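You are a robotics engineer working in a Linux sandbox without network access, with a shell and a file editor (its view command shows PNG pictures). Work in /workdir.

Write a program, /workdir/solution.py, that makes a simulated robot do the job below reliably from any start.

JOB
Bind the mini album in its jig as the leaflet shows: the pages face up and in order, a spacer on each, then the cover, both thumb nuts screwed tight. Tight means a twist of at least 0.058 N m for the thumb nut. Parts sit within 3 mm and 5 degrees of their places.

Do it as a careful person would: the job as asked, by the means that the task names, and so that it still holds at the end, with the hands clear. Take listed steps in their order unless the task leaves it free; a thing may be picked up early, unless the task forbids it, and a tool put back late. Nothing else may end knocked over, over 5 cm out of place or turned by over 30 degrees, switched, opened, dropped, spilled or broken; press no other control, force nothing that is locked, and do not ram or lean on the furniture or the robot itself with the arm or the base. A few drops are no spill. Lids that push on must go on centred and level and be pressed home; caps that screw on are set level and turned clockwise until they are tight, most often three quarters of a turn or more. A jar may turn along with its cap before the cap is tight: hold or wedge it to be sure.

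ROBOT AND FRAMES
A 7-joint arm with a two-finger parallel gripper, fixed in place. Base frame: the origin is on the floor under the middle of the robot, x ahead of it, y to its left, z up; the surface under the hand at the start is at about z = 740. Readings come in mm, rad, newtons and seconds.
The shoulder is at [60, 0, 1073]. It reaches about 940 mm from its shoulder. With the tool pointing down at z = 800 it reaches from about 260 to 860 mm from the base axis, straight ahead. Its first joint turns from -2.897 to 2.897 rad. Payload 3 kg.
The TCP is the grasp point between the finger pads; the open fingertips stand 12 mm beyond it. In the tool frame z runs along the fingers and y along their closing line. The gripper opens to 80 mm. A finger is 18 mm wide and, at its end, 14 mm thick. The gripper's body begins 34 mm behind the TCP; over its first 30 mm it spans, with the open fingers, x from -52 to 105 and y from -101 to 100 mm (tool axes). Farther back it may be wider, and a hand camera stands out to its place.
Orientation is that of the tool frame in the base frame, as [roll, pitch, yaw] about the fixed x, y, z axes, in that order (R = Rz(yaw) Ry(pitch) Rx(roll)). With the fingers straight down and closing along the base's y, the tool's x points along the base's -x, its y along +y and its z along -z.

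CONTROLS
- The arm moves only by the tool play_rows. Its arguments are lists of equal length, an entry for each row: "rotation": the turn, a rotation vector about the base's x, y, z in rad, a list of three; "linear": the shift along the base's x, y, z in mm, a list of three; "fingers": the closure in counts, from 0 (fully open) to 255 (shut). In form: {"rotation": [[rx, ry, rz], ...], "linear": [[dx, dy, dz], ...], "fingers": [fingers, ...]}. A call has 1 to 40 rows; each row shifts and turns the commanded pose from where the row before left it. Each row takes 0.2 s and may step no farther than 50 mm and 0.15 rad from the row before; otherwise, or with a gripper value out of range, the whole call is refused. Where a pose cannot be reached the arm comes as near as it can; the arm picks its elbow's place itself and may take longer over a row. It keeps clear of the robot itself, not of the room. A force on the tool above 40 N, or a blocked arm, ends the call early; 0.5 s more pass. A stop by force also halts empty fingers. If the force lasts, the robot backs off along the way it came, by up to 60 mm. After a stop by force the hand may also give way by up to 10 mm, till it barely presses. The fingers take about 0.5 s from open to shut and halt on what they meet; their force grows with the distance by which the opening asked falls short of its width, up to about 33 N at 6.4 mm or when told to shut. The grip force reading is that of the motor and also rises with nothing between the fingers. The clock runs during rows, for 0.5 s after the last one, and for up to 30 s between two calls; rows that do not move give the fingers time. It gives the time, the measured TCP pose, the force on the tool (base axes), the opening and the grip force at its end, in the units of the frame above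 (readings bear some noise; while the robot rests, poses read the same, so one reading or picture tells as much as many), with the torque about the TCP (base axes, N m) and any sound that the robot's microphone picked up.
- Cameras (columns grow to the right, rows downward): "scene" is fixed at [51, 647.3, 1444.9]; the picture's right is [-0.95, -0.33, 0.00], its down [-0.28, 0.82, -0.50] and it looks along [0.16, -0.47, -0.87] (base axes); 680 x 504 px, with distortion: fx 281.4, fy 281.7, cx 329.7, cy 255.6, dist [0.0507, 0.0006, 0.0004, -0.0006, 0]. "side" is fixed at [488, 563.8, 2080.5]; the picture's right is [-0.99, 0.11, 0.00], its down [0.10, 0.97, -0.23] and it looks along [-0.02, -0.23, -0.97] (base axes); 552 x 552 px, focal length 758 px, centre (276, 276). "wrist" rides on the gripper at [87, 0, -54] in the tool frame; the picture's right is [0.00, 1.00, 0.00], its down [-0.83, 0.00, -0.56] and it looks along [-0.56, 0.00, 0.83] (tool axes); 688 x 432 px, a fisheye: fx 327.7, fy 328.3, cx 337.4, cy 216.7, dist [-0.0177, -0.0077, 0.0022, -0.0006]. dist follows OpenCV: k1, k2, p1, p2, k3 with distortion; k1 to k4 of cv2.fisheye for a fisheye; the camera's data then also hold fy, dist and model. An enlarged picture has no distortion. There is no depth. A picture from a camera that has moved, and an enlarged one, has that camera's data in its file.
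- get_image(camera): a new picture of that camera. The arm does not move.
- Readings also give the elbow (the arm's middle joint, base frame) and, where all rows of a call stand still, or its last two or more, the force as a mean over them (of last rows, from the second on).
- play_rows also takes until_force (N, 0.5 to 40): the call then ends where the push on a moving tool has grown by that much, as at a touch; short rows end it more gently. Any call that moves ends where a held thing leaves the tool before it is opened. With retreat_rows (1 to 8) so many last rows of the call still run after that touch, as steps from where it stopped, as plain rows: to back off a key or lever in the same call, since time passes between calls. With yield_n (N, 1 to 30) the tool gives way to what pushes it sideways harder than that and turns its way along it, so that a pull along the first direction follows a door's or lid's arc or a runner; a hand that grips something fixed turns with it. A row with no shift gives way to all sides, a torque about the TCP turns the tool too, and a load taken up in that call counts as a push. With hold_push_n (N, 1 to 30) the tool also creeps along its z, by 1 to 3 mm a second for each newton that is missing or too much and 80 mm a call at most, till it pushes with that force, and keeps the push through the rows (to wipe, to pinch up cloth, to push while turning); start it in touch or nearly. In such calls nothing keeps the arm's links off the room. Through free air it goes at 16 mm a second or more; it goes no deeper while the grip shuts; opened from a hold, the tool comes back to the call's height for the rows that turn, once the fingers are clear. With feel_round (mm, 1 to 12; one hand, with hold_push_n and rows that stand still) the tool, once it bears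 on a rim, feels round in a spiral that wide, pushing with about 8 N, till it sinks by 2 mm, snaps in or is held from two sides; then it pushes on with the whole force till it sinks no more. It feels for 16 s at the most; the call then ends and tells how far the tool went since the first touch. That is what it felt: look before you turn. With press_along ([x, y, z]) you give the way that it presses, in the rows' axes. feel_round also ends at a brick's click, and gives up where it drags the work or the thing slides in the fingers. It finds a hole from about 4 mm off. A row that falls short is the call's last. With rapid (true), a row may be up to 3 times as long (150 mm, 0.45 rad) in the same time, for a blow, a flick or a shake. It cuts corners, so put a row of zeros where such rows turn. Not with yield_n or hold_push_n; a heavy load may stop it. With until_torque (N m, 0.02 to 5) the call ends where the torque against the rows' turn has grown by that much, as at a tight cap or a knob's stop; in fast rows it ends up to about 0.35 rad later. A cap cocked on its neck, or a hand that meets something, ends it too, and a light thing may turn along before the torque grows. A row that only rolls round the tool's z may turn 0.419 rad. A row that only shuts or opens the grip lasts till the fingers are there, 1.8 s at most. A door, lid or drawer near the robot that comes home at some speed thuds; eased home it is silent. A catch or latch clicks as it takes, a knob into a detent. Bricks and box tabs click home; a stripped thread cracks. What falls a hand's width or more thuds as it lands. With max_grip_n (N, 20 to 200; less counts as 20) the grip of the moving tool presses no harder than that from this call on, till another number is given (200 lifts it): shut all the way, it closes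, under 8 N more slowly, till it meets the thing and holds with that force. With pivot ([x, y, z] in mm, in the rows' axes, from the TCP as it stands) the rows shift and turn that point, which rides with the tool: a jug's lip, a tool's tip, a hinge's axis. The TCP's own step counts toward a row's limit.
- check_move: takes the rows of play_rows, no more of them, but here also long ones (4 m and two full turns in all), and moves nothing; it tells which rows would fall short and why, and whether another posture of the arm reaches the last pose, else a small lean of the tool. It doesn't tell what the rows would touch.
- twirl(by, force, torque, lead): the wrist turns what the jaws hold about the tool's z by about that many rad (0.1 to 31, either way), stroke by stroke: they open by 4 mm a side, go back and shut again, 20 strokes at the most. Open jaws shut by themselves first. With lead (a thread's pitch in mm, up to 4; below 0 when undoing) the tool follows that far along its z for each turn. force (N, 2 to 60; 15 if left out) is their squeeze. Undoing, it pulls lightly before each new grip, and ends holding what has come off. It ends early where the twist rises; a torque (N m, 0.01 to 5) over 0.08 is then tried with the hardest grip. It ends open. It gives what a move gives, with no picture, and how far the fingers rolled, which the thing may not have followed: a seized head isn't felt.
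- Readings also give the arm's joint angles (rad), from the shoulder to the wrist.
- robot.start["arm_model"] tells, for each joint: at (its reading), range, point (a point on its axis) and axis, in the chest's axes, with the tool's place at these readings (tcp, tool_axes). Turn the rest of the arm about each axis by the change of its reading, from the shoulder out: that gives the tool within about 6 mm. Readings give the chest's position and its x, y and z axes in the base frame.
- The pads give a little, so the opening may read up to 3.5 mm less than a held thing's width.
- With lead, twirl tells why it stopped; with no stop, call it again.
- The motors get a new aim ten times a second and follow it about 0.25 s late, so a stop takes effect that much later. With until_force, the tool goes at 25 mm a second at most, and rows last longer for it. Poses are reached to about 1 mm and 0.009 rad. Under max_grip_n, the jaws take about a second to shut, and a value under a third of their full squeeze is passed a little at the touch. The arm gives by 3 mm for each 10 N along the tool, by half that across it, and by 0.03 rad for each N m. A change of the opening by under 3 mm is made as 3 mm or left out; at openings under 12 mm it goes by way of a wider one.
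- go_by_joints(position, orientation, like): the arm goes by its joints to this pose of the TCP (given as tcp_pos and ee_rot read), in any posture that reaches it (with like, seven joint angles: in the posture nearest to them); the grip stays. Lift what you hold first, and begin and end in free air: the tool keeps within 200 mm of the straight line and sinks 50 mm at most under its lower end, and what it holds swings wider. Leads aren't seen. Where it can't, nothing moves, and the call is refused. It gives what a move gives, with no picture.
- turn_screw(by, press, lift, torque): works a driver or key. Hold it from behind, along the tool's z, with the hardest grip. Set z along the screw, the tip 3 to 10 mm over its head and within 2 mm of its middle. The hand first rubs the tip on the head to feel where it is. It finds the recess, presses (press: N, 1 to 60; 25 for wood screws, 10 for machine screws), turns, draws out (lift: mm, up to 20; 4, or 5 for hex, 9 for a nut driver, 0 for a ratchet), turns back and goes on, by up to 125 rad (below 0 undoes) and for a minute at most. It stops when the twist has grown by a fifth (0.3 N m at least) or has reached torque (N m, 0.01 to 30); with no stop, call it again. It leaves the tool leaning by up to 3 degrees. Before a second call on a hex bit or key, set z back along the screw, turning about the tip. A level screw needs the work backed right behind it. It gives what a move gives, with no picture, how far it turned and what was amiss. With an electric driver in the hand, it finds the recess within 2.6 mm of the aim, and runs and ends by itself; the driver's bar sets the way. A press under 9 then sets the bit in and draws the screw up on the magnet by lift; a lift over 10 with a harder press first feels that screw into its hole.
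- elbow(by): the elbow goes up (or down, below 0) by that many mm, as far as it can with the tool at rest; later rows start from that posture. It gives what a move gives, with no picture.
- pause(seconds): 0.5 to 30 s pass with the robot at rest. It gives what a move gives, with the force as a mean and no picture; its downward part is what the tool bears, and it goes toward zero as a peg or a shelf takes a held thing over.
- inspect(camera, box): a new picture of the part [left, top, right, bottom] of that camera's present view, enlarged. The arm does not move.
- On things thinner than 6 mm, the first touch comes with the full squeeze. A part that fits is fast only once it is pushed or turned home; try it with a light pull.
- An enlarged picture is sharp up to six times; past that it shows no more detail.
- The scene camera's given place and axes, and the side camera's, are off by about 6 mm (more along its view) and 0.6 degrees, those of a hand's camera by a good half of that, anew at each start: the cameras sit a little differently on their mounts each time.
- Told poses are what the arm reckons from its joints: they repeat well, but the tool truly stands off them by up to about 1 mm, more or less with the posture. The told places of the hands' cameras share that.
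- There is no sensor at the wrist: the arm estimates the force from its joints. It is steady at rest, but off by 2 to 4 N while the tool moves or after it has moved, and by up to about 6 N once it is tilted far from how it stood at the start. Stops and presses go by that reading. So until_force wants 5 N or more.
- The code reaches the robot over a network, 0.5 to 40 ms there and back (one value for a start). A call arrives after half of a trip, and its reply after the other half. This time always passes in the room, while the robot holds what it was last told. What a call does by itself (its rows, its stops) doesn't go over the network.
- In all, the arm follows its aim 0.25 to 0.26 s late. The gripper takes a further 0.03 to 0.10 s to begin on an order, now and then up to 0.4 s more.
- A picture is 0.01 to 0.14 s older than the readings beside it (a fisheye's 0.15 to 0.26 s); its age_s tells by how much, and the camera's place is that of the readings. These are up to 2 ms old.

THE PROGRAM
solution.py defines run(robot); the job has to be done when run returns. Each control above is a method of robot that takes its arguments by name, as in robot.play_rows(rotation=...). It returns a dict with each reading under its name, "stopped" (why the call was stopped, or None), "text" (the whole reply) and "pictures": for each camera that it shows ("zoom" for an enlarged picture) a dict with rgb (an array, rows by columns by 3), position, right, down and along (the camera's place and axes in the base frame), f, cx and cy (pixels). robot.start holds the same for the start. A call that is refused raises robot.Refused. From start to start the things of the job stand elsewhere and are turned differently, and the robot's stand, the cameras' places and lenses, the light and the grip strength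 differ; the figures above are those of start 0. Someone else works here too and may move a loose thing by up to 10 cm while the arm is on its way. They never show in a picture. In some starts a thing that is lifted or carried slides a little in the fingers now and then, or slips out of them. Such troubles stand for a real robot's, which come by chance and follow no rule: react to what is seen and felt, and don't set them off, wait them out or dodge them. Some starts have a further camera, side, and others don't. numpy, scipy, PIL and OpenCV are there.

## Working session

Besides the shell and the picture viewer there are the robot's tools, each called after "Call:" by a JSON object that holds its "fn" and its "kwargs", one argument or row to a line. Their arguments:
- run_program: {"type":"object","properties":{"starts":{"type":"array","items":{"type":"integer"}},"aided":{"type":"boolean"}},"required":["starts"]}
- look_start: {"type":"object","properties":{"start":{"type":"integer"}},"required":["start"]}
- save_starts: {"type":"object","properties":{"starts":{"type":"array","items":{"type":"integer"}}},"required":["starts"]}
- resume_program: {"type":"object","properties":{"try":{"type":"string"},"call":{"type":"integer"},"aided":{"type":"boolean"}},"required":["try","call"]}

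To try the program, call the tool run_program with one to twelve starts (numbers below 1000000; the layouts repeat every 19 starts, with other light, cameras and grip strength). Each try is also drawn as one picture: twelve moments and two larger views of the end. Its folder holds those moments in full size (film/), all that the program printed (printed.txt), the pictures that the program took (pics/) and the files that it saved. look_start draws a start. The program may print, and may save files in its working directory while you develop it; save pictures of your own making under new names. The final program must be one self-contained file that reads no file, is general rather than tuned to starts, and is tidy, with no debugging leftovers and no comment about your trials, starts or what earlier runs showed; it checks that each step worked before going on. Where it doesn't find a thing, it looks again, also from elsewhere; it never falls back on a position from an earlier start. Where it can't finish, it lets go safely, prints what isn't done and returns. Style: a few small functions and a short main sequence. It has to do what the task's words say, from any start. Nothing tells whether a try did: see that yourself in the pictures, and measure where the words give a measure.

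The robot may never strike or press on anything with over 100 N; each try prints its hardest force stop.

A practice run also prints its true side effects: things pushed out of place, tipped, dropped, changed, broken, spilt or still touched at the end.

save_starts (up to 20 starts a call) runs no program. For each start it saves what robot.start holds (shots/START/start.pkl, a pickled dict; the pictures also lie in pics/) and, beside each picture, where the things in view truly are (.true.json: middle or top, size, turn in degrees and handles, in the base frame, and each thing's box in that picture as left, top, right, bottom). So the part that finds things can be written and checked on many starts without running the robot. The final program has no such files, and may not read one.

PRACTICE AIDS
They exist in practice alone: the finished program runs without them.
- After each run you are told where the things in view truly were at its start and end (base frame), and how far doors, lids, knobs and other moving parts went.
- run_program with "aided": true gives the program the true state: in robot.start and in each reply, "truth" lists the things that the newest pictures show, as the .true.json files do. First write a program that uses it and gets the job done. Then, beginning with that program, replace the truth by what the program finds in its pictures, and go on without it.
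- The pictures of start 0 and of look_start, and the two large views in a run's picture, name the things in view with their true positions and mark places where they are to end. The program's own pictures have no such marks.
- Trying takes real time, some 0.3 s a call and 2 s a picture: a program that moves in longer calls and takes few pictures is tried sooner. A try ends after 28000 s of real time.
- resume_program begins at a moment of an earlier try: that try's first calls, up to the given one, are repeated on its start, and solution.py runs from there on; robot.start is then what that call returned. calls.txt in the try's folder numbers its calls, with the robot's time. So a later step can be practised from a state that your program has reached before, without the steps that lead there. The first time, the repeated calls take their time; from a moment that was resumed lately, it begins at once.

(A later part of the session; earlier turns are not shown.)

Call:
{"fn": "run_program", "kwargs": {
  "starts": [95,101,102,104,108,96,97,100,107,109,110,111]
}}

```text
start 95: the program ran to its end; ended at 910 s after 363 calls; force stops 2, the hardest at 40 N; side effects: none; picture: runs/025_start95/film.png
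truly, at the start (base frame, mm): heart page middle [331.0, 414.0, 755.0], turned -29.0 degrees; spacer strip middle [408.0, 176.0, 754.0], turned -37.0 degrees; star page middle [570.0, 105.0, 755.0], turned -64.0 degrees; spacer strip middle [428.0, 204.0, 754.0], turned -37.0 degrees; leaf page middle [285.0, 337.0, 755.0], turned -32.0 degrees; spacer strip middle [449.0, 231.0, 754.0], turned -37.0 degrees; butterfly page middle [726.0, 193.0, 755.0], turned -58.0 degrees; spacer strip middle [469.0, 258.0, 754.0], turned -37.0 degrees; flower page middle [377.0, 491.0, 755.0], turned -33.0 degrees; spacer strip middle [489.0, 285.0, 754.0], turned -37.0 degrees; album cover middle [648.0, 149.0, 753.0], turned -60.0 degrees; thumb nut middle [436.0, 554.0, 746.0], turned 18.0 degrees; thumb nut middle [597.0, 430.0, 746.0], turned 108.0 degrees; page rest middle [648.0, 149.0, 746.0], turned -61.0 degrees
truly, at the end (base frame, mm): heart page middle [559.0, 329.0, 762.0], turned -45.0 degrees; spacer strip middle [574.0, 344.0, 763.0], turned -45.0 degrees; star page middle [559.0, 329.0, 768.0], turned -45.0 degrees; spacer strip middle [574.0, 344.0, 769.0], turned -45.0 degrees; leaf page middle [559.0, 329.0, 774.0], turned -45.0 degrees; spacer strip middle [574.0, 344.0, 775.0], turned -45.0 degrees; butterfly page middle [559.0, 329.0, 780.0], turned -45.0 degrees; spacer strip middle [574.0, 344.0, 781.0], turned -45.0 degrees; flower page middle [559.0, 329.0, 785.0], turned -45.0 degrees; spacer strip middle [574.0, 344.0, 786.0], turned -45.0 degrees; album cover middle [559.0, 329.0, 790.0], turned -45.0 degrees; thumb nut middle [542.0, 375.0, 797.0], turned -34.0 degrees; thumb nut middle [606.0, 312.0, 797.0], turned -45.0 degrees; album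 back middle [559.0, 329.0, 778.0], turned -45.0 degrees; page rest middle [648.0, 149.0, 746.0], turned -61.0 degrees; spacer rest middle [449.0, 231.0, 746.0], turned -37.0 degrees

start 101: the program ran to its end; ended at 922 s after 384 calls; force stops 0; side effects: none; picture: runs/025_start101/film.png
truly, at the start (base frame, mm): heart page middle [397.0, -218.0, 755.0], turned -128.0 degrees; spacer strip middle [136.0, -322.0, 754.0], turned -145.0 degrees; star page middle [16.0, -493.0, 755.0], turned -143.0 degrees; spacer strip middle [155.0, -350.0, 754.0], turned -145.0 degrees; leaf page middle [329.0, -160.0, 755.0], turned -131.0 degrees; spacer strip middle [175.0, -378.0, 754.0], turned -145.0 degrees; butterfly page middle [131.0, -632.0, 755.0], turned -137.0 degrees; spacer strip middle [194.0, -406.0, 754.0], turned -145.0 degrees; flower page middle [466.0, -276.0, 755.0], turned -132.0 degrees; spacer strip middle [214.0, -433.0, 754.0], turned -145.0 degrees; album cover middle [73.0, -562.0, 753.0], turned -139.0 degrees; thumb nut middle [296.0, -292.0, 746.0], turned -112.0 degrees; thumb nut middle [218.0, -669.0, 746.0], turned -121.0 degrees; album back middle [293.0, -453.0, 778.0], turned -135.0 degrees; leaflet middle [504.0, -575.0, 873.0], turned -152.0 degrees; page rest middle [397.0, -218.0, 746.0], turned -130.0 degrees
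truly, at the end (base frame, mm): heart page middle [293.0, -454.0, 762.0], turned -135.0 degrees; spacer strip middle [308.0, -468.0, 763.0], turned -135.0 degrees; star page middle [293.0, -453.0, 768.0], turned -135.0 degrees; spacer strip middle [308.0, -468.0, 769.0], turned -135.0 degrees; leaf page middle [293.0, -453.0, 774.0], turned -135.0 degrees; spacer strip middle [308.0, -468.0, 775.0], turned -135.0 degrees; butterfly page middle [293.0, -453.0, 780.0], turned -134.0 degrees; spacer strip middle [308.0, -468.0, 781.0], turned -135.0 degrees; flower page middle [293.0, -453.0, 785.0], turned -135.0 degrees; spacer strip middle [308.0, -468.0, 786.0], turned -135.0 degrees; album cover middle [293.0, -453.0, 790.0], turned -135.0 degrees; thumb nut middle [276.0, -500.0, 797.0], turned 115.0 degrees; thumb nut middle [340.0, -436.0, 797.0], turned 14.0 degrees; album back middle [293.0, -453.0, 778.0], turned -135.0 degrees; spacer rest middle [175.0, -378.0, 746.0], turned -145.0 degrees; leaflet middle [504.0, -575.0, 873.0], turned -152.0 degrees

start 102: the program ran to its end; ended at 946 s after 390 calls; force stops 0; side effects: none; picture: runs/025_start102/film.png
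truly, at the start (base frame, mm): heart page middle [223.0, 452.0, 755.0], turned -40.0 degrees; spacer strip middle [306.0, 208.0, 754.0], turned -28.0 degrees; star page middle [464.0, 85.0, 755.0], turned -48.0 degrees; spacer strip middle [322.0, 238.0, 754.0], turned -28.0 degrees; leaf page middle [164.0, 385.0, 755.0], turned -43.0 degrees; spacer strip middle [338.0, 268.0, 754.0], turned -28.0 degrees; butterfly page middle [592.0, 211.0, 755.0], turned -42.0 degrees; spacer strip middle [354.0, 298.0, 754.0], turned -28.0 degrees; flower page middle [283.0, 519.0, 755.0], turned -44.0 degrees; spacer strip middle [370.0, 328.0, 754.0], turned -28.0 degrees; album cover middle [528.0, 148.0, 753.0], turned -44.0 degrees; thumb nut middle [500.0, 436.0, 746.0], turned 55.0 degrees; thumb nut middle [642.0, 118.0, 746.0], turned 124.0 degrees; page rest middle [223.0, 452.0, 746.0], turned -42.0 degrees; album back middle [453.0, 364.0, 778.0], turned -45.0 degrees; spacer rest middle [338.0, 268.0, 746.0], turned -28.0 degrees
truly, at the end (base frame, mm): heart page middle [454.0, 363.0, 762.0], turned -45.0 degrees; spacer strip middle [468.0, 379.0, 769.0], turned -45.0 degrees; star page middle [453.0, 364.0, 768.0], turned -45.0 degrees; spacer strip middle [468.0, 378.0, 775.0], turned -45.0 degrees; leaf page middle [453.0, 364.0, 774.0], turned -45.0 degrees; spacer strip middle [468.0, 378.0, 781.0], turned -45.0 degrees; butterfly page middle [453.0, 364.0, 780.0], turned -45.0 degrees; spacer strip middle [468.0, 378.0, 763.0], turned -45.0 degrees; flower page middle [453.0, 364.0, 785.0], turned -45.0 degrees; spacer strip middle [468.0, 378.0, 786.0], turned -45.0 degrees; album cover middle [453.0, 363.0, 790.0], turned -45.0 degrees; thumb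 nut middle [436.0, 411.0, 797.0], turned -111.0 degrees; thumb nut middle [500.0, 347.0, 797.0], turned 58.0 degrees; album back middle [453.0, 364.0, 778.0], turned -45.0 degrees; spacer rest middle [338.0, 268.0, 746.0], turned -28.0 degrees; page rest middle [528.0, 148.0, 746.0], turned -45.0 degrees

start 104: the program ran to its end; ended at 927 s after 370 calls; force stops 0; side effects: none; picture: runs/025_start104/film.png
truly, at the start (base frame, mm): heart page middle [355.0, -269.0, 755.0], turned -121.0 degrees; spacer strip middle [127.0, -330.0, 754.0], turned -145.0 degrees; star page middle [-30.0, -481.0, 755.0], turned -141.0 degrees; spacer strip middle [146.0, -358.0, 754.0], turned -145.0 degrees; leaf page middle [279.0, -220.0, 755.0], turned -124.0 degrees; spacer strip middle [166.0, -386.0, 754.0], turned -145.0 degrees; butterfly page middle [92.0, -614.0, 755.0], turned -135.0 degrees; spacer strip middle [185.0, -414.0, 754.0], turned -145.0 degrees; flower page middle [430.0, -317.0, 755.0], turned -125.0 degrees; spacer strip middle [204.0, -442.0, 754.0], turned -145.0 degrees; album cover middle [31.0, -548.0, 753.0], turned -137.0 degrees; thumb nut middle [277.0, -560.0, 746.0], turned -158.0 degrees; thumb nut middle [229.0, -668.0, 746.0], turned 22.0 degrees; spacer rest middle [166.0, -386.0, 746.0], turned -145.0 degrees; album back middle [258.0, -489.0, 778.0], turned -135.0 degrees; page rest middle [355.0, -269.0, 746.0], turned -123.0 degrees
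truly, at the end (base frame, mm): heart page middle [258.0, -489.0, 762.0], turned -135.0 degrees; spacer strip middle [273.0, -503.0, 763.0], turned -135.0 degrees; star page middle [258.0, -488.0, 768.0], turned -135.0 degrees; spacer strip middle [273.0, -503.0, 769.0], turned -135.0 degrees; leaf page middle [258.0, -488.0, 774.0], turned -135.0 degrees; spacer strip middle [273.0, -503.0, 775.0], turned -135.0 degrees; butterfly page middle [258.0, -488.0, 780.0], turned -135.0 degrees; spacer strip middle [273.0, -503.0, 781.0], turned -135.0 degrees; flower page middle [258.0, -488.0, 785.0], turned -135.0 degrees; spacer strip middle [273.0, -503.0, 786.0], turned -135.0 degrees; album cover middle [258.0, -488.0, 790.0], turned -135.0 degrees; thumb nut middle [304.0, -471.0, 797.0], turned 61.0 degrees; thumb nut middle [241.0, -535.0, 797.0], turned -126.0 degrees; album back middle [258.0, -489.0, 778.0], turned -135.0 degrees; spacer rest middle [166.0, -386.0, 746.0], turned -145.0 degrees; page rest middle [31.0, -548.0, 746.0], turned -138.0 degrees

start 108: the program ran to its end; ended at 928 s after 367 calls; force stops 0; side effects: none; picture: runs/025_start108/film.png
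truly, at the start (base frame, mm): heart page middle [271.0, 460.0, 755.0], turned -51.0 degrees; spacer strip middle [302.0, 237.0, 754.0], turned -46.0 degrees; star page middle [462.0, 80.0, 755.0], turned -50.0 degrees; spacer strip middle [326.0, 261.0, 754.0], turned -46.0 degrees; leaf page middle [199.0, 406.0, 755.0], turned -54.0 degrees; spacer strip middle [351.0, 284.0, 754.0], turned -46.0 degrees; butterfly page middle [594.0, 202.0, 755.0], turned -44.0 degrees; spacer strip middle [375.0, 308.0, 754.0], turned -46.0 degrees; flower page middle [344.0, 514.0, 755.0], turned -55.0 degrees; spacer strip middle [400.0, 332.0, 754.0], turned -46.0 degrees; album cover middle [528.0, 141.0, 753.0], turned -46.0 degrees; thumb nut middle [547.0, 438.0, 746.0], turned 33.0 degrees; thumb nut middle [509.0, 421.0, 746.0], turned -65.0 degrees; page rest middle [528.0, 141.0, 746.0], turned -47.0 degrees; spacer rest middle [350.0, 284.0, 746.0], turned -46.0 degrees
truly, at the end (base frame, mm): heart page middle [453.0, 364.0, 762.0], turned -45.0 degrees; spacer strip middle [468.0, 379.0, 763.0], turned -45.0 degrees; star page middle [453.0, 364.0, 768.0], turned -45.0 degrees; spacer strip middle [468.0, 379.0, 775.0], turned -45.0 degrees; leaf page middle [453.0, 364.0, 774.0], turned -45.0 degrees; spacer strip middle [468.0, 379.0, 769.0], turned -45.0 degrees; butterfly page middle [453.0, 364.0, 780.0], turned -45.0 degrees; spacer strip middle [468.0, 379.0, 781.0], turned -45.0 degrees; flower page middle [453.0, 364.0, 785.0], turned -45.0 degrees; spacer strip middle [468.0, 379.0, 786.0], turned -45.0 degrees; album cover middle [453.0, 364.0, 790.0], turned -45.0 degrees; thumb nut middle [500.0, 347.0, 797.0], turned -127.0 degrees; thumb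 nut middle [436.0, 410.0, 797.0], turned 157.0 degrees; album back middle [453.0, 364.0, 778.0], turned -45.0 degrees; spacer rest middle [350.0, 284.0, 746.0], turned -46.0 degrees; leaflet middle [666.0, 512.0, 873.0], turned -47.0 degrees

start 96: the program ran to its end; ended at 980 s after 418 calls; force stops 0; side effects: none; picture: runs/025_start96/film.png
truly, at the start (base frame, mm): heart page middle [358.0, 368.0, 755.0], turned -47.0 degrees; spacer strip middle [434.0, 168.0, 754.0], turned -43.0 degrees; star page middle [607.0, 46.0, 755.0], turned -50.0 degrees; spacer strip middle [457.0, 193.0, 754.0], turned -43.0 degrees; leaf page middle [290.0, 309.0, 755.0], turned -50.0 degrees; spacer strip middle [480.0, 218.0, 754.0], turned -43.0 degrees; butterfly page middle [739.0, 168.0, 755.0], turned -44.0 degrees; spacer strip middle [504.0, 243.0, 754.0], turned -43.0 degrees; flower page middle [425.0, 428.0, 755.0], turned -51.0 degrees; spacer strip middle [527.0, 268.0, 754.0], turned -43.0 degrees; album cover middle [673.0, 107.0, 753.0], turned -46.0 degrees; thumb nut middle [482.0, 518.0, 746.0], turned -86.0 degrees; thumb nut middle [589.0, 406.0, 746.0], turned -87.0 degrees; page rest middle [358.0, 368.0, 746.0], turned -49.0 degrees; spacer rest middle [480.0, 218.0, 746.0], turned -43.0 degrees; album back middle [595.0, 293.0, 778.0], turned -45.0 degrees
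truly, at the end (base frame, mm): heart page middle [595.0, 294.0, 762.0], turned -45.0 degrees; spacer strip middle [609.0, 308.0, 763.0], turned -45.0 degrees; star page middle [595.0, 293.0, 768.0], turned -45.0 degrees; spacer strip middle [610.0, 308.0, 769.0], turned -45.0 degrees; leaf page middle [595.0, 294.0, 774.0], turned -45.0 degrees; spacer strip middle [610.0, 309.0, 775.0], turned -45.0 degrees; butterfly page middle [595.0, 294.0, 780.0], turned -45.0 degrees; spacer strip middle [610.0, 308.0, 781.0], turned -45.0 degrees; flower page middle [595.0, 294.0, 785.0], turned -45.0 degrees; spacer strip middle [610.0, 308.0, 786.0], turned -45.0 degrees; album cover middle [595.0, 293.0, 790.0], turned -45.0 degrees; thumb nut middle [642.0, 277.0, 797.0], turned 117.0 degrees; thumb nut middle [578.0, 340.0, 797.0], turned -50.0 degrees; album back middle [595.0, 293.0, 778.0], turned -45.0 degrees; page rest middle [673.0, 107.0, 746.0], turned -47.0 degrees; spacer rest middle [479.0, 216.0, 746.0], turned -43.0 degrees

start 97: the program ran to its end; ended at 913 s after 355 calls; force stops 0; side effects: none; picture: runs/025_start97/film.png
truly, at the start (base frame, mm): heart page middle [262.0, 381.0, 755.0], turned -42.0 degrees; spacer strip middle [362.0, 169.0, 754.0], turned -41.0 degrees; star page middle [532.0, 13.0, 755.0], turned -54.0 degrees; spacer strip middle [384.0, 194.0, 754.0], turned -41.0 degrees; leaf page middle [199.0, 316.0, 755.0], turned -45.0 degrees; spacer strip middle [407.0, 220.0, 754.0], turned -41.0 degrees; butterfly page middle [672.0, 125.0, 755.0], turned -48.0 degrees; spacer strip middle [429.0, 245.0, 754.0], turned -41.0 degrees; flower page middle [324.0, 445.0, 755.0], turned -46.0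 degrees; spacer strip middle [451.0, 271.0, 754.0], turned -41.0 degrees; album cover middle [602.0, 69.0, 753.0], turned -50.0 degrees; thumb nut middle [648.0, 286.0, 746.0], turned 63.0 degrees; thumb nut middle [497.0, 160.0, 746.0], turned 32.0 degrees; page rest middle [602.0, 69.0, 746.0], turned -51.0 degrees; spacer rest middle [407.0, 220.0, 746.0], turned -41.0 degrees; album back middle [524.0, 293.0, 778.0], turned -45.0 degrees
truly, at the end (base frame, mm): heart page middle [524.0, 293.0, 762.0], turned -45.0 degrees; spacer strip middle [539.0, 308.0, 763.0], turned -45.0 degrees; star page middle [524.0, 293.0, 768.0], turned -45.0 degrees; spacer strip middle [539.0, 308.0, 769.0], turned -45.0 degrees; leaf page middle [524.0, 293.0, 774.0], turned -45.0 degrees; spacer strip middle [539.0, 308.0, 775.0], turned -45.0 degrees; butterfly page middle [524.0, 293.0, 780.0], turned -45.0 degrees; spacer strip middle [539.0, 308.0, 781.0], turned -45.0 degrees; flower page middle [524.0, 293.0, 785.0], turned -45.0 degrees; spacer strip middle [539.0, 308.0, 786.0], turned -45.0 degrees; album cover middle [524.0, 293.0, 790.0], turned -45.0 degrees; thumb nut middle [507.0, 340.0, 797.0], turned -81.0 degrees; thumb nut middle [571.0, 276.0, 797.0], turned -116.0 degrees; album back middle [524.0, 293.0, 778.0], turned -45.0 degrees; spacer rest middle [407.0, 220.0, 746.0], turned -41.0 degrees; page rest middle [602.0, 69.0, 746.0], turned -51.0 degrees

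start 100: the program ran to its end; ended at 924 s after 359 calls; force stops 0; side effects: none; picture: runs/025_start100/film.png
truly, at the start (base frame, mm): heart page middle [218.0, 456.0, 755.0], turned -44.0 degrees; spacer strip middle [319.0, 201.0, 754.0], turned -32.0 degrees; star page middle [496.0, 78.0, 755.0], turned -43.0 degrees; spacer strip middle [337.0, 230.0, 754.0], turned -32.0 degrees; leaf page middle [154.0, 393.0, 755.0], turned -47.0 degrees; spacer strip middle [355.0, 259.0, 754.0], turned -32.0 degrees; butterfly page middle [612.0, 216.0, 755.0], turned -37.0 degrees; spacer strip middle [373.0, 287.0, 754.0], turned -32.0 degrees; flower page middle [283.0, 519.0, 755.0], turned -48.0 degrees; spacer strip middle [392.0, 316.0, 754.0], turned -32.0 degrees; album cover middle [554.0, 147.0, 753.0], turned -39.0 degrees; thumb nut middle [455.0, 451.0, 746.0], turned -90.0 degrees; thumb nut middle [540.0, 373.0, 746.0], turned -166.0 degrees; page rest middle [554.0, 147.0, 746.0], turned -40.0 degrees; spacer rest middle [355.0, 259.0, 746.0], turned -32.0 degrees
truly, at the end (base frame, mm): heart page middle [454.0, 364.0, 762.0], turned -45.0 degrees; spacer strip middle [468.0, 379.0, 781.0], turned -45.0 degrees; star page middle [453.0, 364.0, 768.0], turned -45.0 degrees; spacer strip middle [468.0, 379.0, 775.0], turned -45.0 degrees; leaf page middle [453.0, 364.0, 774.0], turned -45.0 degrees; spacer strip middle [468.0, 379.0, 763.0], turned -45.0 degrees; butterfly page middle [453.0, 364.0, 780.0], turned -45.0 degrees; spacer strip middle [468.0, 379.0, 769.0], turned -45.0 degrees; flower page middle [453.0, 364.0, 785.0], turned -45.0 degrees; spacer strip middle [468.0, 378.0, 786.0], turned -45.0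 degrees; album cover middle [453.0, 364.0, 790.0], turned -45.0 degrees; thumb nut middle [500.0, 347.0, 797.0], turned 65.0 degrees; thumb nut middle [436.0, 411.0, 797.0], turned 28.0 degrees; album back middle [453.0, 364.0, 778.0], turned -45.0 degrees; spacer rest middle [355.0, 258.0, 746.0], turned -32.0 degrees; page rest middle [554.0, 147.0, 746.0], turned -40.0 degrees

start 107: the program ran to its end; ended at 946 s after 409 calls; force stops 0; side effects: none; picture: runs/025_start107/film.png
truly, at the start (base frame, mm): heart page middle [244.0, 491.0, 755.0], turned -43.0 degrees; spacer strip middle [359.0, 151.0, 754.0], turned -22.0 degrees; star page middle [495.0, 59.0, 755.0], turned -47.0 degrees; spacer strip middle [371.0, 183.0, 754.0], turned -22.0 degrees; leaf page middle [180.0, 427.0, 755.0], turned -46.0 degrees; spacer strip middle [384.0, 214.0, 754.0], turned -22.0 degrees; butterfly page middle [620.0, 188.0, 755.0], turned -41.0 degrees; spacer strip middle [396.0, 246.0, 754.0], turned -22.0 degrees; flower page middle [307.0, 555.0, 755.0], turned -47.0 degrees; spacer strip middle [409.0, 278.0, 754.0], turned -22.0 degrees; album cover middle [558.0, 124.0, 753.0], turned -43.0 degrees; thumb nut middle [486.0, 470.0, 746.0], turned -115.0 degrees; thumb nut middle [711.0, 389.0, 746.0], turned -80.0 degrees; page rest middle [244.0, 491.0, 746.0], turned -45.0 degrees; album back middle [453.0, 364.0, 778.0], turned -45.0 degrees; spacer rest middle [384.0, 214.0, 746.0], turned -22.0 degrees
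truly, at the end (base frame, mm): heart page middle [453.0, 364.0, 762.0], turned -45.0 degrees; spacer strip middle [468.0, 379.0, 769.0], turned -44.0 degrees; star page middle [453.0, 364.0, 768.0], turned -44.0 degrees; spacer strip middle [468.0, 379.0, 786.0], turned -44.0 degrees; leaf page middle [453.0, 364.0, 774.0], turned -44.0 degrees; spacer strip middle [468.0, 379.0, 781.0], turned -44.0 degrees; butterfly page middle [453.0, 364.0, 780.0], turned -44.0 degrees; spacer strip middle [468.0, 379.0, 775.0], turned -44.0 degrees; flower page middle [453.0, 364.0, 785.0], turned -44.0 degrees; spacer strip middle [468.0, 379.0, 763.0], turned -44.0 degrees; album cover middle [453.0, 364.0, 790.0], turned -44.0 degrees; thumb nut middle [436.0, 411.0, 797.0], turned 92.0 degrees; thumb nut middle [500.0, 348.0, 797.0], turned 45.0 degrees; album back middle [453.0, 364.0, 778.0], turned -45.0 degrees; spacer rest middle [384.0, 214.0, 746.0], turned -22.0 degrees; leaflet middle [559.0, 592.0, 873.0], turned -48.0 degrees

start 109: the program ran to its end; ended at 1043 s after 773 calls; force stops 0; side effects: none; picture: runs/025_start109/film.png
truly, at the start (base frame, mm): heart page middle [387.0, 378.0, 755.0], turned -44.0 degrees; spacer strip middle [368.0, 148.0, 754.0], turned -56.0 degrees; star page middle [639.0, 22.0, 755.0], turned -47.0 degrees; spacer strip middle [396.0, 167.0, 754.0], turned -56.0 degrees; leaf page middle [322.0, 315.0, 755.0], turned -47.0 degrees; spacer strip middle [424.0, 186.0, 754.0], turned -56.0 degrees; butterfly page middle [764.0, 151.0, 755.0], turned -41.0 degrees; spacer strip middle [452.0, 205.0, 754.0], turned -56.0 degrees; flower page middle [451.0, 440.0, 755.0], turned -48.0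 degrees; spacer strip middle [480.0, 225.0, 754.0], turned -56.0 degrees; album cover middle [702.0, 86.0, 753.0], turned -43.0 degrees; thumb nut middle [245.0, 379.0, 746.0], turned -103.0 degrees; thumb nut middle [540.0, 110.0, 746.0], turned 158.0 degrees; page rest middle [387.0, 378.0, 746.0], turned -46.0 degrees; spacer rest middle [424.0, 186.0, 746.0], turned -56.0 degrees
truly, at the end (base frame, mm): heart page middle [560.0, 258.0, 762.0], turned -45.0 degrees; spacer strip middle [574.0, 273.0, 763.0], turned -45.0 degrees; star page middle [560.0, 258.0, 768.0], turned -45.0 degrees; spacer strip middle [574.0, 273.0, 769.0], turned -45.0 degrees; leaf page middle [560.0, 258.0, 773.0], turned -45.0 degrees; spacer strip middle [574.0, 273.0, 774.0], turned -45.0 degrees; butterfly page middle [560.0, 259.0, 779.0], turned -45.0 degrees; spacer strip middle [574.0, 273.0, 780.0], turned -45.0 degrees; flower page middle [560.0, 258.0, 785.0], turned -45.0 degrees; spacer strip middle [575.0, 273.0, 786.0], turned -45.0 degrees; album cover middle [710.0, 95.0, 753.0], turned -45.0 degrees; thumb nut middle [245.0, 379.0, 746.0], turned -103.0 degrees; thumb nut middle [540.0, 110.0, 746.0], turned 158.0 degrees; album back middle [560.0, 258.0, 778.0], turned -45.0 degrees; spacer rest middle [424.0, 186.0, 746.0], turned -56.0 degrees; page rest middle [387.0, 378.0, 746.0], turned -46.0 degrees
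Stopped: the album cover is not down on the posts. Not done: album cover, thumb nut, thumb nut

start 110: the program ran to its end; ended at 957 s after 413 calls; force stops 1, the hardest at 40 N; side effects: none; picture: runs/025_start110/film.png
truly, at the start (base frame, mm): heart page middle [383.0, -209.0, 755.0], turned -139.0 degrees; spacer strip middle [174.0, -274.0, 754.0], turned -127.0 degrees; star page middle [10.0, -488.0, 755.0], turned -141.0 degrees; spacer strip middle [202.0, -295.0, 754.0], turned -127.0 degrees; leaf page middle [326.0, -140.0, 755.0], turned -142.0 degrees; spacer strip middle [229.0, -315.0, 754.0], turned -127.0 degrees; butterfly page middle [131.0, -621.0, 755.0], turned -135.0 degrees; spacer strip middle [256.0, -336.0, 754.0], turned -127.0 degrees; flower page middle [440.0, -279.0, 755.0], turned -143.0 degrees; spacer strip middle [283.0, -357.0, 754.0], turned -127.0 degrees; album cover middle [71.0, -554.0, 753.0], turned -137.0 degrees; thumb nut middle [307.0, -540.0, 746.0], turned -48.0 degrees; thumb nut middle [106.0, -351.0, 746.0], turned 149.0 degrees; spacer rest middle [229.0, -315.0, 746.0], turned -127.0 degrees; album back middle [293.0, -453.0, 778.0], turned -135.0 degrees; page rest middle [383.0, -209.0, 746.0], turned -141.0 degrees
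truly, at the end (base frame, mm): heart page middle [293.0, -453.0, 762.0], turned -135.0 degrees; spacer strip middle [308.0, -468.0, 763.0], turned -134.0 degrees; star page middle [293.0, -453.0, 768.0], turned -135.0 degrees; spacer strip middle [308.0, -468.0, 775.0], turned -135.0 degrees; leaf page middle [293.0, -453.0, 774.0], turned -135.0 degrees; spacer strip middle [308.0, -468.0, 781.0], turned -135.0 degrees; butterfly page middle [293.0, -453.0, 780.0], turned -135.0 degrees; spacer strip middle [308.0, -468.0, 769.0], turned -134.0 degrees; flower page middle [293.0, -453.0, 785.0], turned -135.0 degrees; spacer strip middle [308.0, -468.0, 786.0], turned -135.0 degrees; album cover middle [293.0, -453.0, 790.0], turned -135.0 degrees; thumb nut middle [276.0, -500.0, 797.0], turned 151.0 degrees; thumb nut middle [340.0, -436.0, 797.0], turned 38.0 degrees; album back middle [293.0, -453.0, 778.0], turned -135.0 degrees; spacer rest middle [229.0, -315.0, 746.0], turned -127.0 degrees; leaflet middle [479.0, -628.0, 873.0], turned -127.0 degrees

start 111: the program ran to its end; ended at 895 s after 345 calls; force stops 0; side effects: none; picture: runs/025_start111/film.png
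truly, at the start (base frame, mm): heart page middle [445.0, 432.0, 755.0], turned -27.0 degrees; spacer strip middle [471.0, 156.0, 754.0], turned -34.0 degrees; star page middle [620.0, 52.0, 755.0], turned -53.0 degrees; spacer strip middle [490.0, 185.0, 754.0], turned -34.0 degrees; leaf page middle [401.0, 354.0, 755.0], turned -30.0 degrees; spacer strip middle [509.0, 213.0, 754.0], turned -34.0 degrees; butterfly page middle [758.0, 167.0, 755.0], turned -47.0 degrees; spacer strip middle [528.0, 241.0, 754.0], turned -34.0 degrees; flower page middle [489.0, 511.0, 755.0], turned -31.0 degrees; spacer strip middle [546.0, 270.0, 754.0], turned -34.0 degrees; album cover middle [689.0, 110.0, 753.0], turned -49.0 degrees; thumb nut middle [636.0, 457.0, 746.0], turned 44.0 degrees; thumb nut middle [734.0, 384.0, 746.0], turned 55.0 degrees; spacer rest middle [509.0, 213.0, 746.0], turned -34.0 degrees; page rest middle [445.0, 432.0, 746.0], turned -29.0 degrees; album back middle [630.0, 329.0, 778.0], turned -45.0 degrees
truly, at the end (base frame, mm): heart page middle [630.0, 329.0, 762.0], turned -44.0 degrees; spacer strip middle [645.0, 344.0, 775.0], turned -44.0 degrees; star page middle [630.0, 328.0, 768.0], turned -45.0 degrees; spacer strip middle [644.0, 344.0, 781.0], turned -45.0 degrees; leaf page middle [630.0, 328.0, 774.0], turned -44.0 degrees; spacer strip middle [644.0, 343.0, 786.0], turned -45.0 degrees; butterfly page middle [630.0, 328.0, 780.0], turned -44.0 degrees; spacer strip middle [645.0, 344.0, 769.0], turned -44.0 degrees; flower page middle [630.0, 328.0, 785.0], turned -44.0 degrees; spacer strip middle [645.0, 343.0, 763.0], turned -44.0 degrees; album cover middle [630.0, 329.0, 790.0], turned -45.0 degrees; thumb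 nut middle [613.0, 375.0, 797.0], turned -112.0 degrees; thumb nut middle [677.0, 312.0, 797.0], turned 87.0 degrees; album back middle [630.0, 329.0, 778.0], turned -45.0 degrees; spacer rest middle [509.0, 213.0, 746.0], turned -34.0 degrees; page rest middle [689.0, 110.0, 746.0], turned -50.0 degrees
```

```bash
cd /workdir && n=$(grep -n "close album cover" runs/025_start109/notes.txt | head -1 | cut -d: -f1); tail -n +$((n-8)) runs/025_start109/notes.txt | cut -c1-150 | head -34; grep -E " posts | mount " runs/025_start109/notes.txt | head -30 | cut -c1-110 | paste - - 
```

```text
[108]   posts [ 0.65 -0.32  0.16] 0.29
[108]   level 34 err [[0.2, -0.68, 0.82], [0.15, -0.56, -2.07]] q 0.64 off [[0.2, -0.68], [0.15, -0.56]] F -1.5 held [-0.8  0.   9.9] 15.0
[109]   level 28.5 err [[-1.91, 0.06, 0.36], [-1.91, 0.12, 0.19]] q 0.64 off [[-1.91, 0.06], [-1.91, 0.12]] F -0.6 held [1.2 0.1 9.7] 15.0
[110]   posts [-0.  0.  0.] 0.0
[110] PLACED spacer strip [4.2  0.07 1.05] ypr [-0.2  -0.26  0.  ] [0.97, 0.64, 0.32] 488.1
[110]   spine 1.0
[111]   seen 0.85 0.95 True [226.67 -21.61  -5.83] ypr [ 1.63 -0.09  0.01]
[111] hold -3.49 [226.67 -21.61  -5.83] ypr [ 1.63 -0.09  0.01] lean 0.0 0.0 1.0 [108.   66.6  67.   45.2  73.3]
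[112] close album cover 0.95 [701.22  85.84 753.77] ypr [-42.84  -0.13   0.05] twist -1.68 0.913
[112] at grip [ 0.5 -0.3  0.2] [2.5, 1.0, 0.5]
[113]   level 44 err [[-0.32, 0.3, 1.06], [-0.32, 0.27, 0.38]] q 0.91 off [[-0.32, 0.3], [-0.32, 0.27]] F 1.3 held [ 0.7 -0.   7.9] 57.0
[114]   level 37.5 err [[-0.15, 1.17, 3.72], [-0.15, 1.29, 3.74]] q 0.93 off [[-0.15, 1.17], [-0.15, 1.29]] F 7.7 held [0.8 0.1 8. ] 57.0
[115]   level 44 err [[0.48, -0.31, -0.49], [0.48, -0.35, -0.33]] q 0.93 off [[0.15, -0.0], [0.14, -0.04]] F 0.8 held [0.3 0.1 7.8] 57.0
[116]   level 37.5 err [[0.44, 0.67, 3.81], [0.44, 0.65, 3.85]] q 0.92 off [[0.11, 0.97], [0.11, 0.95]] F 8.1 held [ 0.5 -0.2  7.7] 57.0
[117]   level 44 err [[0.06, 0.06, -0.2], [0.06, 0.05, -0.32]] q 0.92 off [[0.11, -0.57], [0.11, -0.58]] F 1.3 held [0.4 0.2 7.8] 57.0
[118]   level 37.5 err [[0.06, 0.84, 3.71], [0.06, 0.83, 3.74]] q 0.91 off [[0.12, 0.21], [0.12, 0.2]] F 8.4 held [0.6 0.1 7.7] 57.0
[119]   level 44 err [[0.24, 0.45, 0.81], [0.24, 0.45, 0.8]] q 0.92 off [[0.72, 1.07], [0.72, 1.07]] F 1.3 held [ 0.5 -0.2  7.6] 57.0
[120]   level 37.5 err [[0.12, 1.21, 3.77], [0.12, 1.24, 3.79]] q 0.91 off [[0.59, 1.83], [0.59, 1.85]] F 10.1 held [ 0.7 -0.   7.3] 57.0
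[121]   level 44 err [[0.21, 0.07, -0.56], [0.21, 0.09, -0.51]] q 0.93 off [[-0.68, -0.08], [-0.68, -0.07]] F 1.4 held [0.5 0.1 7.3] 57.0
[122]   level 37.5 err [[0.4, 0.91, 3.75], [0.4, 0.94, 3.81]] q 0.91 off [[-0.49, 0.76], [-0.49, 0.79]] F 7.9 held [0.5 0.1 7. ] 57.0
[123]   level 44 err [[-0.4, -0.4, -0.2], [-0.4, -0.35, -0.2]] q 0.92 off [[0.45, -0.94], [0.45, -0.89]] F 1.4 held [ 0.6 -0.2  7.3] 57.0
[124]   level 37.5 err [[-0.12, 0.73, 3.79], [-0.12, 0.78, 3.82]] q 0.91 off [[0.73, 0.19], [0.73, 0.24]] F 7.8 held [ 0.4 -0.2  7. ] 57.0
[125]   level 44 err [[-0.04, -0.11, -0.1], [-0.04, -0.07, -0.08]] q 0.93 off [[-0.33, 0.96], [-0.33, 0.99]] F 0.3 held [ 0.5 -0.2  7.1] 57.0
[126]   level 37.5 err [[0.22, 1.29, 3.84], [0.22, 1.31, 3.89]] q 0.92 off [[-0.07, 2.35], [-0.07, 2.37]] F 9.0 held [ 0.4 -0.2  7. ] 57.0
[127]   level 44 err [[-0.21, 0.43, -0.27], [-0.21, 0.44, -0.16]] q 0.91 off [[-0.76, -0.62], [-0.76, -0.61]] F -0.8 held [ 0.5 -0.1  7.1] 57.0
[128]   level 37.5 err [[0.01, 0.9, 3.69], [0.01, 0.97, 3.69]] q 0.93 off [[-0.54, -0.16], [-0.54, -0.09]] F 5.9 held [ 0.5 -0.2  7.1] 57.0
[129]   level 44 err [[0.1, -0.0, -0.29], [0.1, 0.02, -0.29]] q 0.92 off [[1.3, 0.44], [1.3, 0.45]] F -0.3 held [0.8 0.2 6.9] 57.0
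[130]   level 37.5 err [[0.08, 1.34, 3.79], [0.08, 1.37, 3.81]] q 0.91 off [[1.28, 1.77], [1.28, 1.8]] F 7.7 held [0.7 0.  6.9] 57.0
[131]   level 44 err [[-0.15, -0.31, 0.39], [-0.15, -0.26, 0.41]] q 0.92 off [[-1.39, 0.2], [-1.39, 0.26]] F -1.4 held [0.5 0.2 7. ] 57.0
[132]   level 37.5 err [[0.25, 1.17, 3.7], [0.25, 1.22, 3.73]] q 0.92 off [[-1.0, 1.68], [-1.0, 1.73]] F 6.8 held [ 0.4 -0.3  7. ] 57.0
[133]   level 44 err [[0.05, 0.43, 0.22], [0.05, 0.45, 0.24]] q 0.92 off [[0.65, -0.86], [0.65, -0.84]] F -1.0 held [ 0.3 -0.3  7. ] 57.0
[134]   level 37.5 err [[0.08, 1.43, 3.71], [0.08, 1.46, 3.71]] q 0.91 off [[0.68, 0.14], [0.68, 0.17]] F 6.1 held [ 0.3 -0.1  7.1] 57.0
[135]   level 44 err [[-0.07, 0.26, -0.33], [-0.07, 0.3, -0.34]] q 0.92 off [[0.38, 1.68], [0.38, 1.72]] F -1.5 held [ 0.8 -0.2  6.9] 57.0
[136]   level 37.5 err [[0.1, 1.18, 4.05], [0.1, 1.27, 4.08]] q 0.92 off [[0.55, 2.6], [0.55, 2.69]] F 6.9 held [ 0.4 -0.2  6.8] 57.0
[8] mount [-0.16  1.97  5.35] ypr [-0.17  0.62  0.08] album [558.96 257.97 758.23] ypr [-44.66   0.1   -0.03] 	[13]   posts [ 0.07 -0.15  0.32] 0.92
[15]   posts [ 0.15 -0.26  0.04] 1.0	[20]   posts [ 0.27  0.38 -0.14] 0.69
[22]   posts [-0.02 -0.19  0.11] 1.0	[29]   posts [-0.08 -0.34 -0.  ] 0.95
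[34]   posts [0.4  0.23 0.06] 0.65	[36]   posts [-0.16 -0.14 -0.16] 0.56
[38]   posts [ 0.12 -0.48 -0.12] 0.58	[40]   posts [-0.4   0.21  0.5 ] 0.97
[45]   posts [-0.03  0.04 -0.17] 0.91	[47]   posts [ 0.08 -0.3  -0.09] 1.0
[52]   posts [ 0.21  0.37 -0.06] 0.7	[54]   posts [-0.24 -0.24  0.19] 1.0
[59]   posts [-0.13  0.2  -0.34] 0.93	[61]   posts [0.18 0.06 0.45] 0.99
[66]   posts [ 0.13  0.07 -0.23] 0.74	[68]   posts [ 0.03 -0.23  0.17] 1.0
[73]   posts [-0.27  0.11 -0.35] 0.87	[75]   posts [-0.48  0.01  0.22] 1.0
[82]   posts [-0.98  0.3  -0.86] 0.63	[84]   posts [-0.91  0.01 -0.61] 0.6
[86]   posts [-0.84 -0.16 -0.08] 0.63	[88]   posts [-0.29  0.12 -0.22] 0.66
[90]   posts [-0.08 -0.04  0.18] 0.62	[92]   posts [0.81 0.17 0.25] 0.67
[94]   posts [-1.15  0.   -0.04] 0.59	[96]   posts [-0.18 -0.01 -0.2 ] 0.63
[98]   posts [0.53 0.11 0.14] 0.63	[100]   posts [ 0.38  0.36 -0.1 ] 0.62
```

```bash
cd /workdir && python summ.py 025 140 | grep -v " FAR 0" | awk '/start109/{skip=1} /start110/{skip=0} !skip'; grep -h RECHECK runs/025_*/notes.txt | awk '{printf "%s:%s ", $4,$5}'
```

```text
== runs/025_start95 levels 56 | looks 109 | 09] DONE 910.3
   [17] STOP stopped in row 6: the force on the tool passed its limit at 40 N (the readings are from af [558.8, 329.1, 799.1] [-1.4, -0.3, 1.1]
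   [19] STOP stopped in row 3: the force on the tool passed its limit at 40 N (the readings are from af [558.6, 329.1, 799.2] [-0.4, -0.1, 0.2]
   [99] close thumb nut 0.0 [436.37 551.61 750.51] ypr [45.  0.  0.] twist -0.97 0.548
   [108] RECHECK -45 True 0.209
== runs/025_start96 levels 73 | looks 128 | 28] DONE 979.6
   [84]   level 44 err [[-0.27, 0.06, -0.22], [-0.27, -0.07, -0.42]] q 0.59 off [[-0.27, 0.06], [-0.27, -0.07]] F -0.3 held [ 0.1 -0.3  8.6] 14
   [96] hold 2.73 [-29.73 -66.15  -2.74] ypr [2.02 0.02 0.04] lean 0.0 0.0 1.0 [-3.8 -2.2 24.6 26.8 80.8]
   [96] STOP stopped in row 36: the force on the tool changed by as much as was asked; the commanded po [524.5, 263.9, 767.7] [1.2, -2.1, 0.4] 
   [97] hold 1.04 [-30.59 -90.66  -3.98] ypr [1.82 0.   0.04] lean 0.0 28.0 -1.0 [19.  10.9 43.5 33.4 79.6]
   [118] nut in hand [ 0.12 -0.19  0.28] ypr [ 0.19 -0.    0.09] [-2.97 -0.61  0.14] ypr [ 0.19 -0.    0.09] 0.4
   [118] STOP stopped in row 9: the force on the tool changed by as much as was asked; the commanded pos [591.3, 286.9, 809.6] [0.1, -1.1, 1.4]
   [127] RECHECK -45 True 0.297
== runs/025_start97 levels 49 | looks 101 | 01] DONE 913.1
   [77] hold 2.67 [-33.94 -67.18  -3.51] ypr [3.81 0.01 0.06] lean 0.0 0.0 1.0 [-3.1 -2.9 23.8 26.  80. ]
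   [77] STOP stopped in row 37: the force on the tool changed by as much as was asked; the commanded po [448.9, 267.7, 768.2] [-0.8, -0.2, 0.2]
   [100] RECHECK -45 True 0.192
== runs/025_start100 levels 51 | looks 103 | 03] DONE 924.2
   [15]   posts [-0.82 -2.27  2.48] 0.47
   [22]   posts [-0.62 -2.6   2.01] 0.48
   [72] hold 1.43 [ -9.21 -78.65  -3.54] ypr [12.41  0.02  0.07] lean 0.0 0.0 1.0 [ 7.  -2.9 27.  26.  80. ]
   [72] STOP stopped in row 35: the force on the tool changed by as much as was asked; the commanded po [389.5, 312.1, 768.1] [1.9, 1.1, 0.9] 0
   [78] FAR-refused 0.64 0.77 [-5.15  0.04  0.77] ypr [ 0.05 -1.29 -0.36]
   [81]   posts [-0.13 -1.61  0.98] 0.55
   [93] PLACED album cover [-0.17 -0.02 -1.69] ypr [ 0.32 -0.29 -0.78] [0.91, 0.91, 0.91] 482.3
   [95] close thumb nut 0.54 [540.44 373.22 750.48] ypr [45. -0. -0.] twist -0.66 0.363
   [97] PLACED thumb nut [ 0.78 -0.   -1.72] ypr [ 0. -0.  0.] [1.0, 1.0] 665.5
   [102] PLACED thumb nut [ 0.34 -0.   -2.54] ypr [-0.  0.  0.] [1.0, 1.0] 865.2
   [102] RECHECK -45 True 1.065
   [103] RECHECK 45 True 0.314
== runs/025_start101 levels 66 | looks 120 | 20] DONE 921.7
   [80] hold 0.58 [ 43.64 -71.07   0.39] ypr [-9.26 -0.01  0.04] lean 0.0 28.0 -1.0 [ 4.2 12.4 26.9 33.9 83.9]
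   [81] STOP stopped in row 25: the force on the tool changed by as much as was asked; the commanded po [191.0, -449.9, 764.2] [-0.5, -0.3, 1.0
   [119] RECHECK -45 True 0.209
== runs/025_start102 levels 60 | looks 114 | 14] DONE 946.2
   [88] hold 0.95 [-32.9  -85.62  -2.9 ] ypr [16.31 -0.03  0.04] lean 0.0 0.0 1.0 [11.8 -2.3 27.7 30.6 80.7]
   [88] STOP stopped in row 36: the force on the tool changed by as much as was asked; the commanded po [368.9, 323.1, 768.0] [0.4, 0.4, 0.9] 0
   [109] STOP stopped in row 9: the force on the tool changed by as much as was asked; the commanded pos [448.1, 357.3, 808.4] [-0.5, 1.1, 0.8]
   [113] RECHECK -45 True 0.209
== runs/025_start104 levels 56 | looks 109 | 09] DONE 926.8
   [84] hold 1.69 [  6.23 -70.85  -3.27] ypr [-10.55  -0.     0.05] lean 0.0 -14.0 1.0 [-2.5  6.1 26.2 26.3 80.3]
   [84] STOP stopped in row 35: the force on the tool changed by as much as was asked; the commanded po [201.8, -439.0, 767.6] [-0.5, -0.6, 1.5
   [100] close thumb nut 0.52 [ 278.07 -558.68  750.49] ypr [-45.  -0.  -0.] twist -0.36 0.047
   [108] RECHECK -45 True 0.209
== runs/025_start107 levels 73 | looks 127 | 27] DONE 945.6
   [72] STOP stopped in row 3: the force on the tool changed by as much as was asked; the commanded pos [467.0, 379.2, 800.2] [1.2, 0.1, 1.8] 1
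   [85]   level 34 err [[0.15, -0.1, -0.45], [0.05, -1.46, -4.37]] q 0.57 off [[0.15, -0.1], [0.05, -1.46]] F 2.5 held [ 0.5 -0.4 11. ] 14.8
   [86]   level 28.5 err [[0.12, 0.43, 0.59], [0.12, 0.67, 1.16]] q 0.58 off [[0.12, 0.43], [0.12, 0.67]] F 1.7 held [ 0.2 -0.3 10.8] 14.8
   [112]   posts [-2.09 -0.09  2.19] 0.84
   [120] hold 6.7 [164.92 196.38  -7.76] ypr [164.77  -0.01  -0.06] lean 0.25 0.0 0.9999999999999999 [12.7  8.6 -5.4  3.2 13.8]
== runs/025_start108 levels 50 | looks 104 | 04] DONE 928.1
   [74] hold 2.41 [-14.34 -61.41  -4.78] ypr [-0.84 -0.02  0.1 ] lean 0.0 0.0 1.0 [-5.4  3.7 21.8 24.8 78.8]
   [74] STOP stopped in row 34: the force on the tool changed by as much as was asked; the commanded po [396.4, 328.0, 768.3] [1.3, 0.7, 0.3] 0
   [94] GRASP FAILED 0.0
   [103] RECHECK -45 True 0.768
== runs/025_start110 levels 83 | looks 134 | 34] DONE 956.5
   [14] STOP stopped in row 5: the force on the tool passed its limit at 40 N (the readings are from af [293.8, -451.8, 798.8] [1.6, 0.4, 2.4] 
   [130] close thumb nut 0.65 [ 306.57 -539.65  750.4 ] ypr [-45.  -0.   0.] twist -0.42 -0.618
   [133] RECHECK -45 True 0.489
== runs/025_start111 levels 49 | looks 100 | 00] DONE 895.0
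   [99] RECHECK -45 True 0.384
True:1.065 True:0.314 True:0.209 True:0.035 True:0.209 True:0.017 True:0.209 True:0.035 True:0.035 True:0.035 True:0.768 True:0.035 True:0.489 True:0.035 True:0.384 True:0.035 True:0.209 True:0.035 True:0.297 True:0.017 True:0.192 True:0.035 
```

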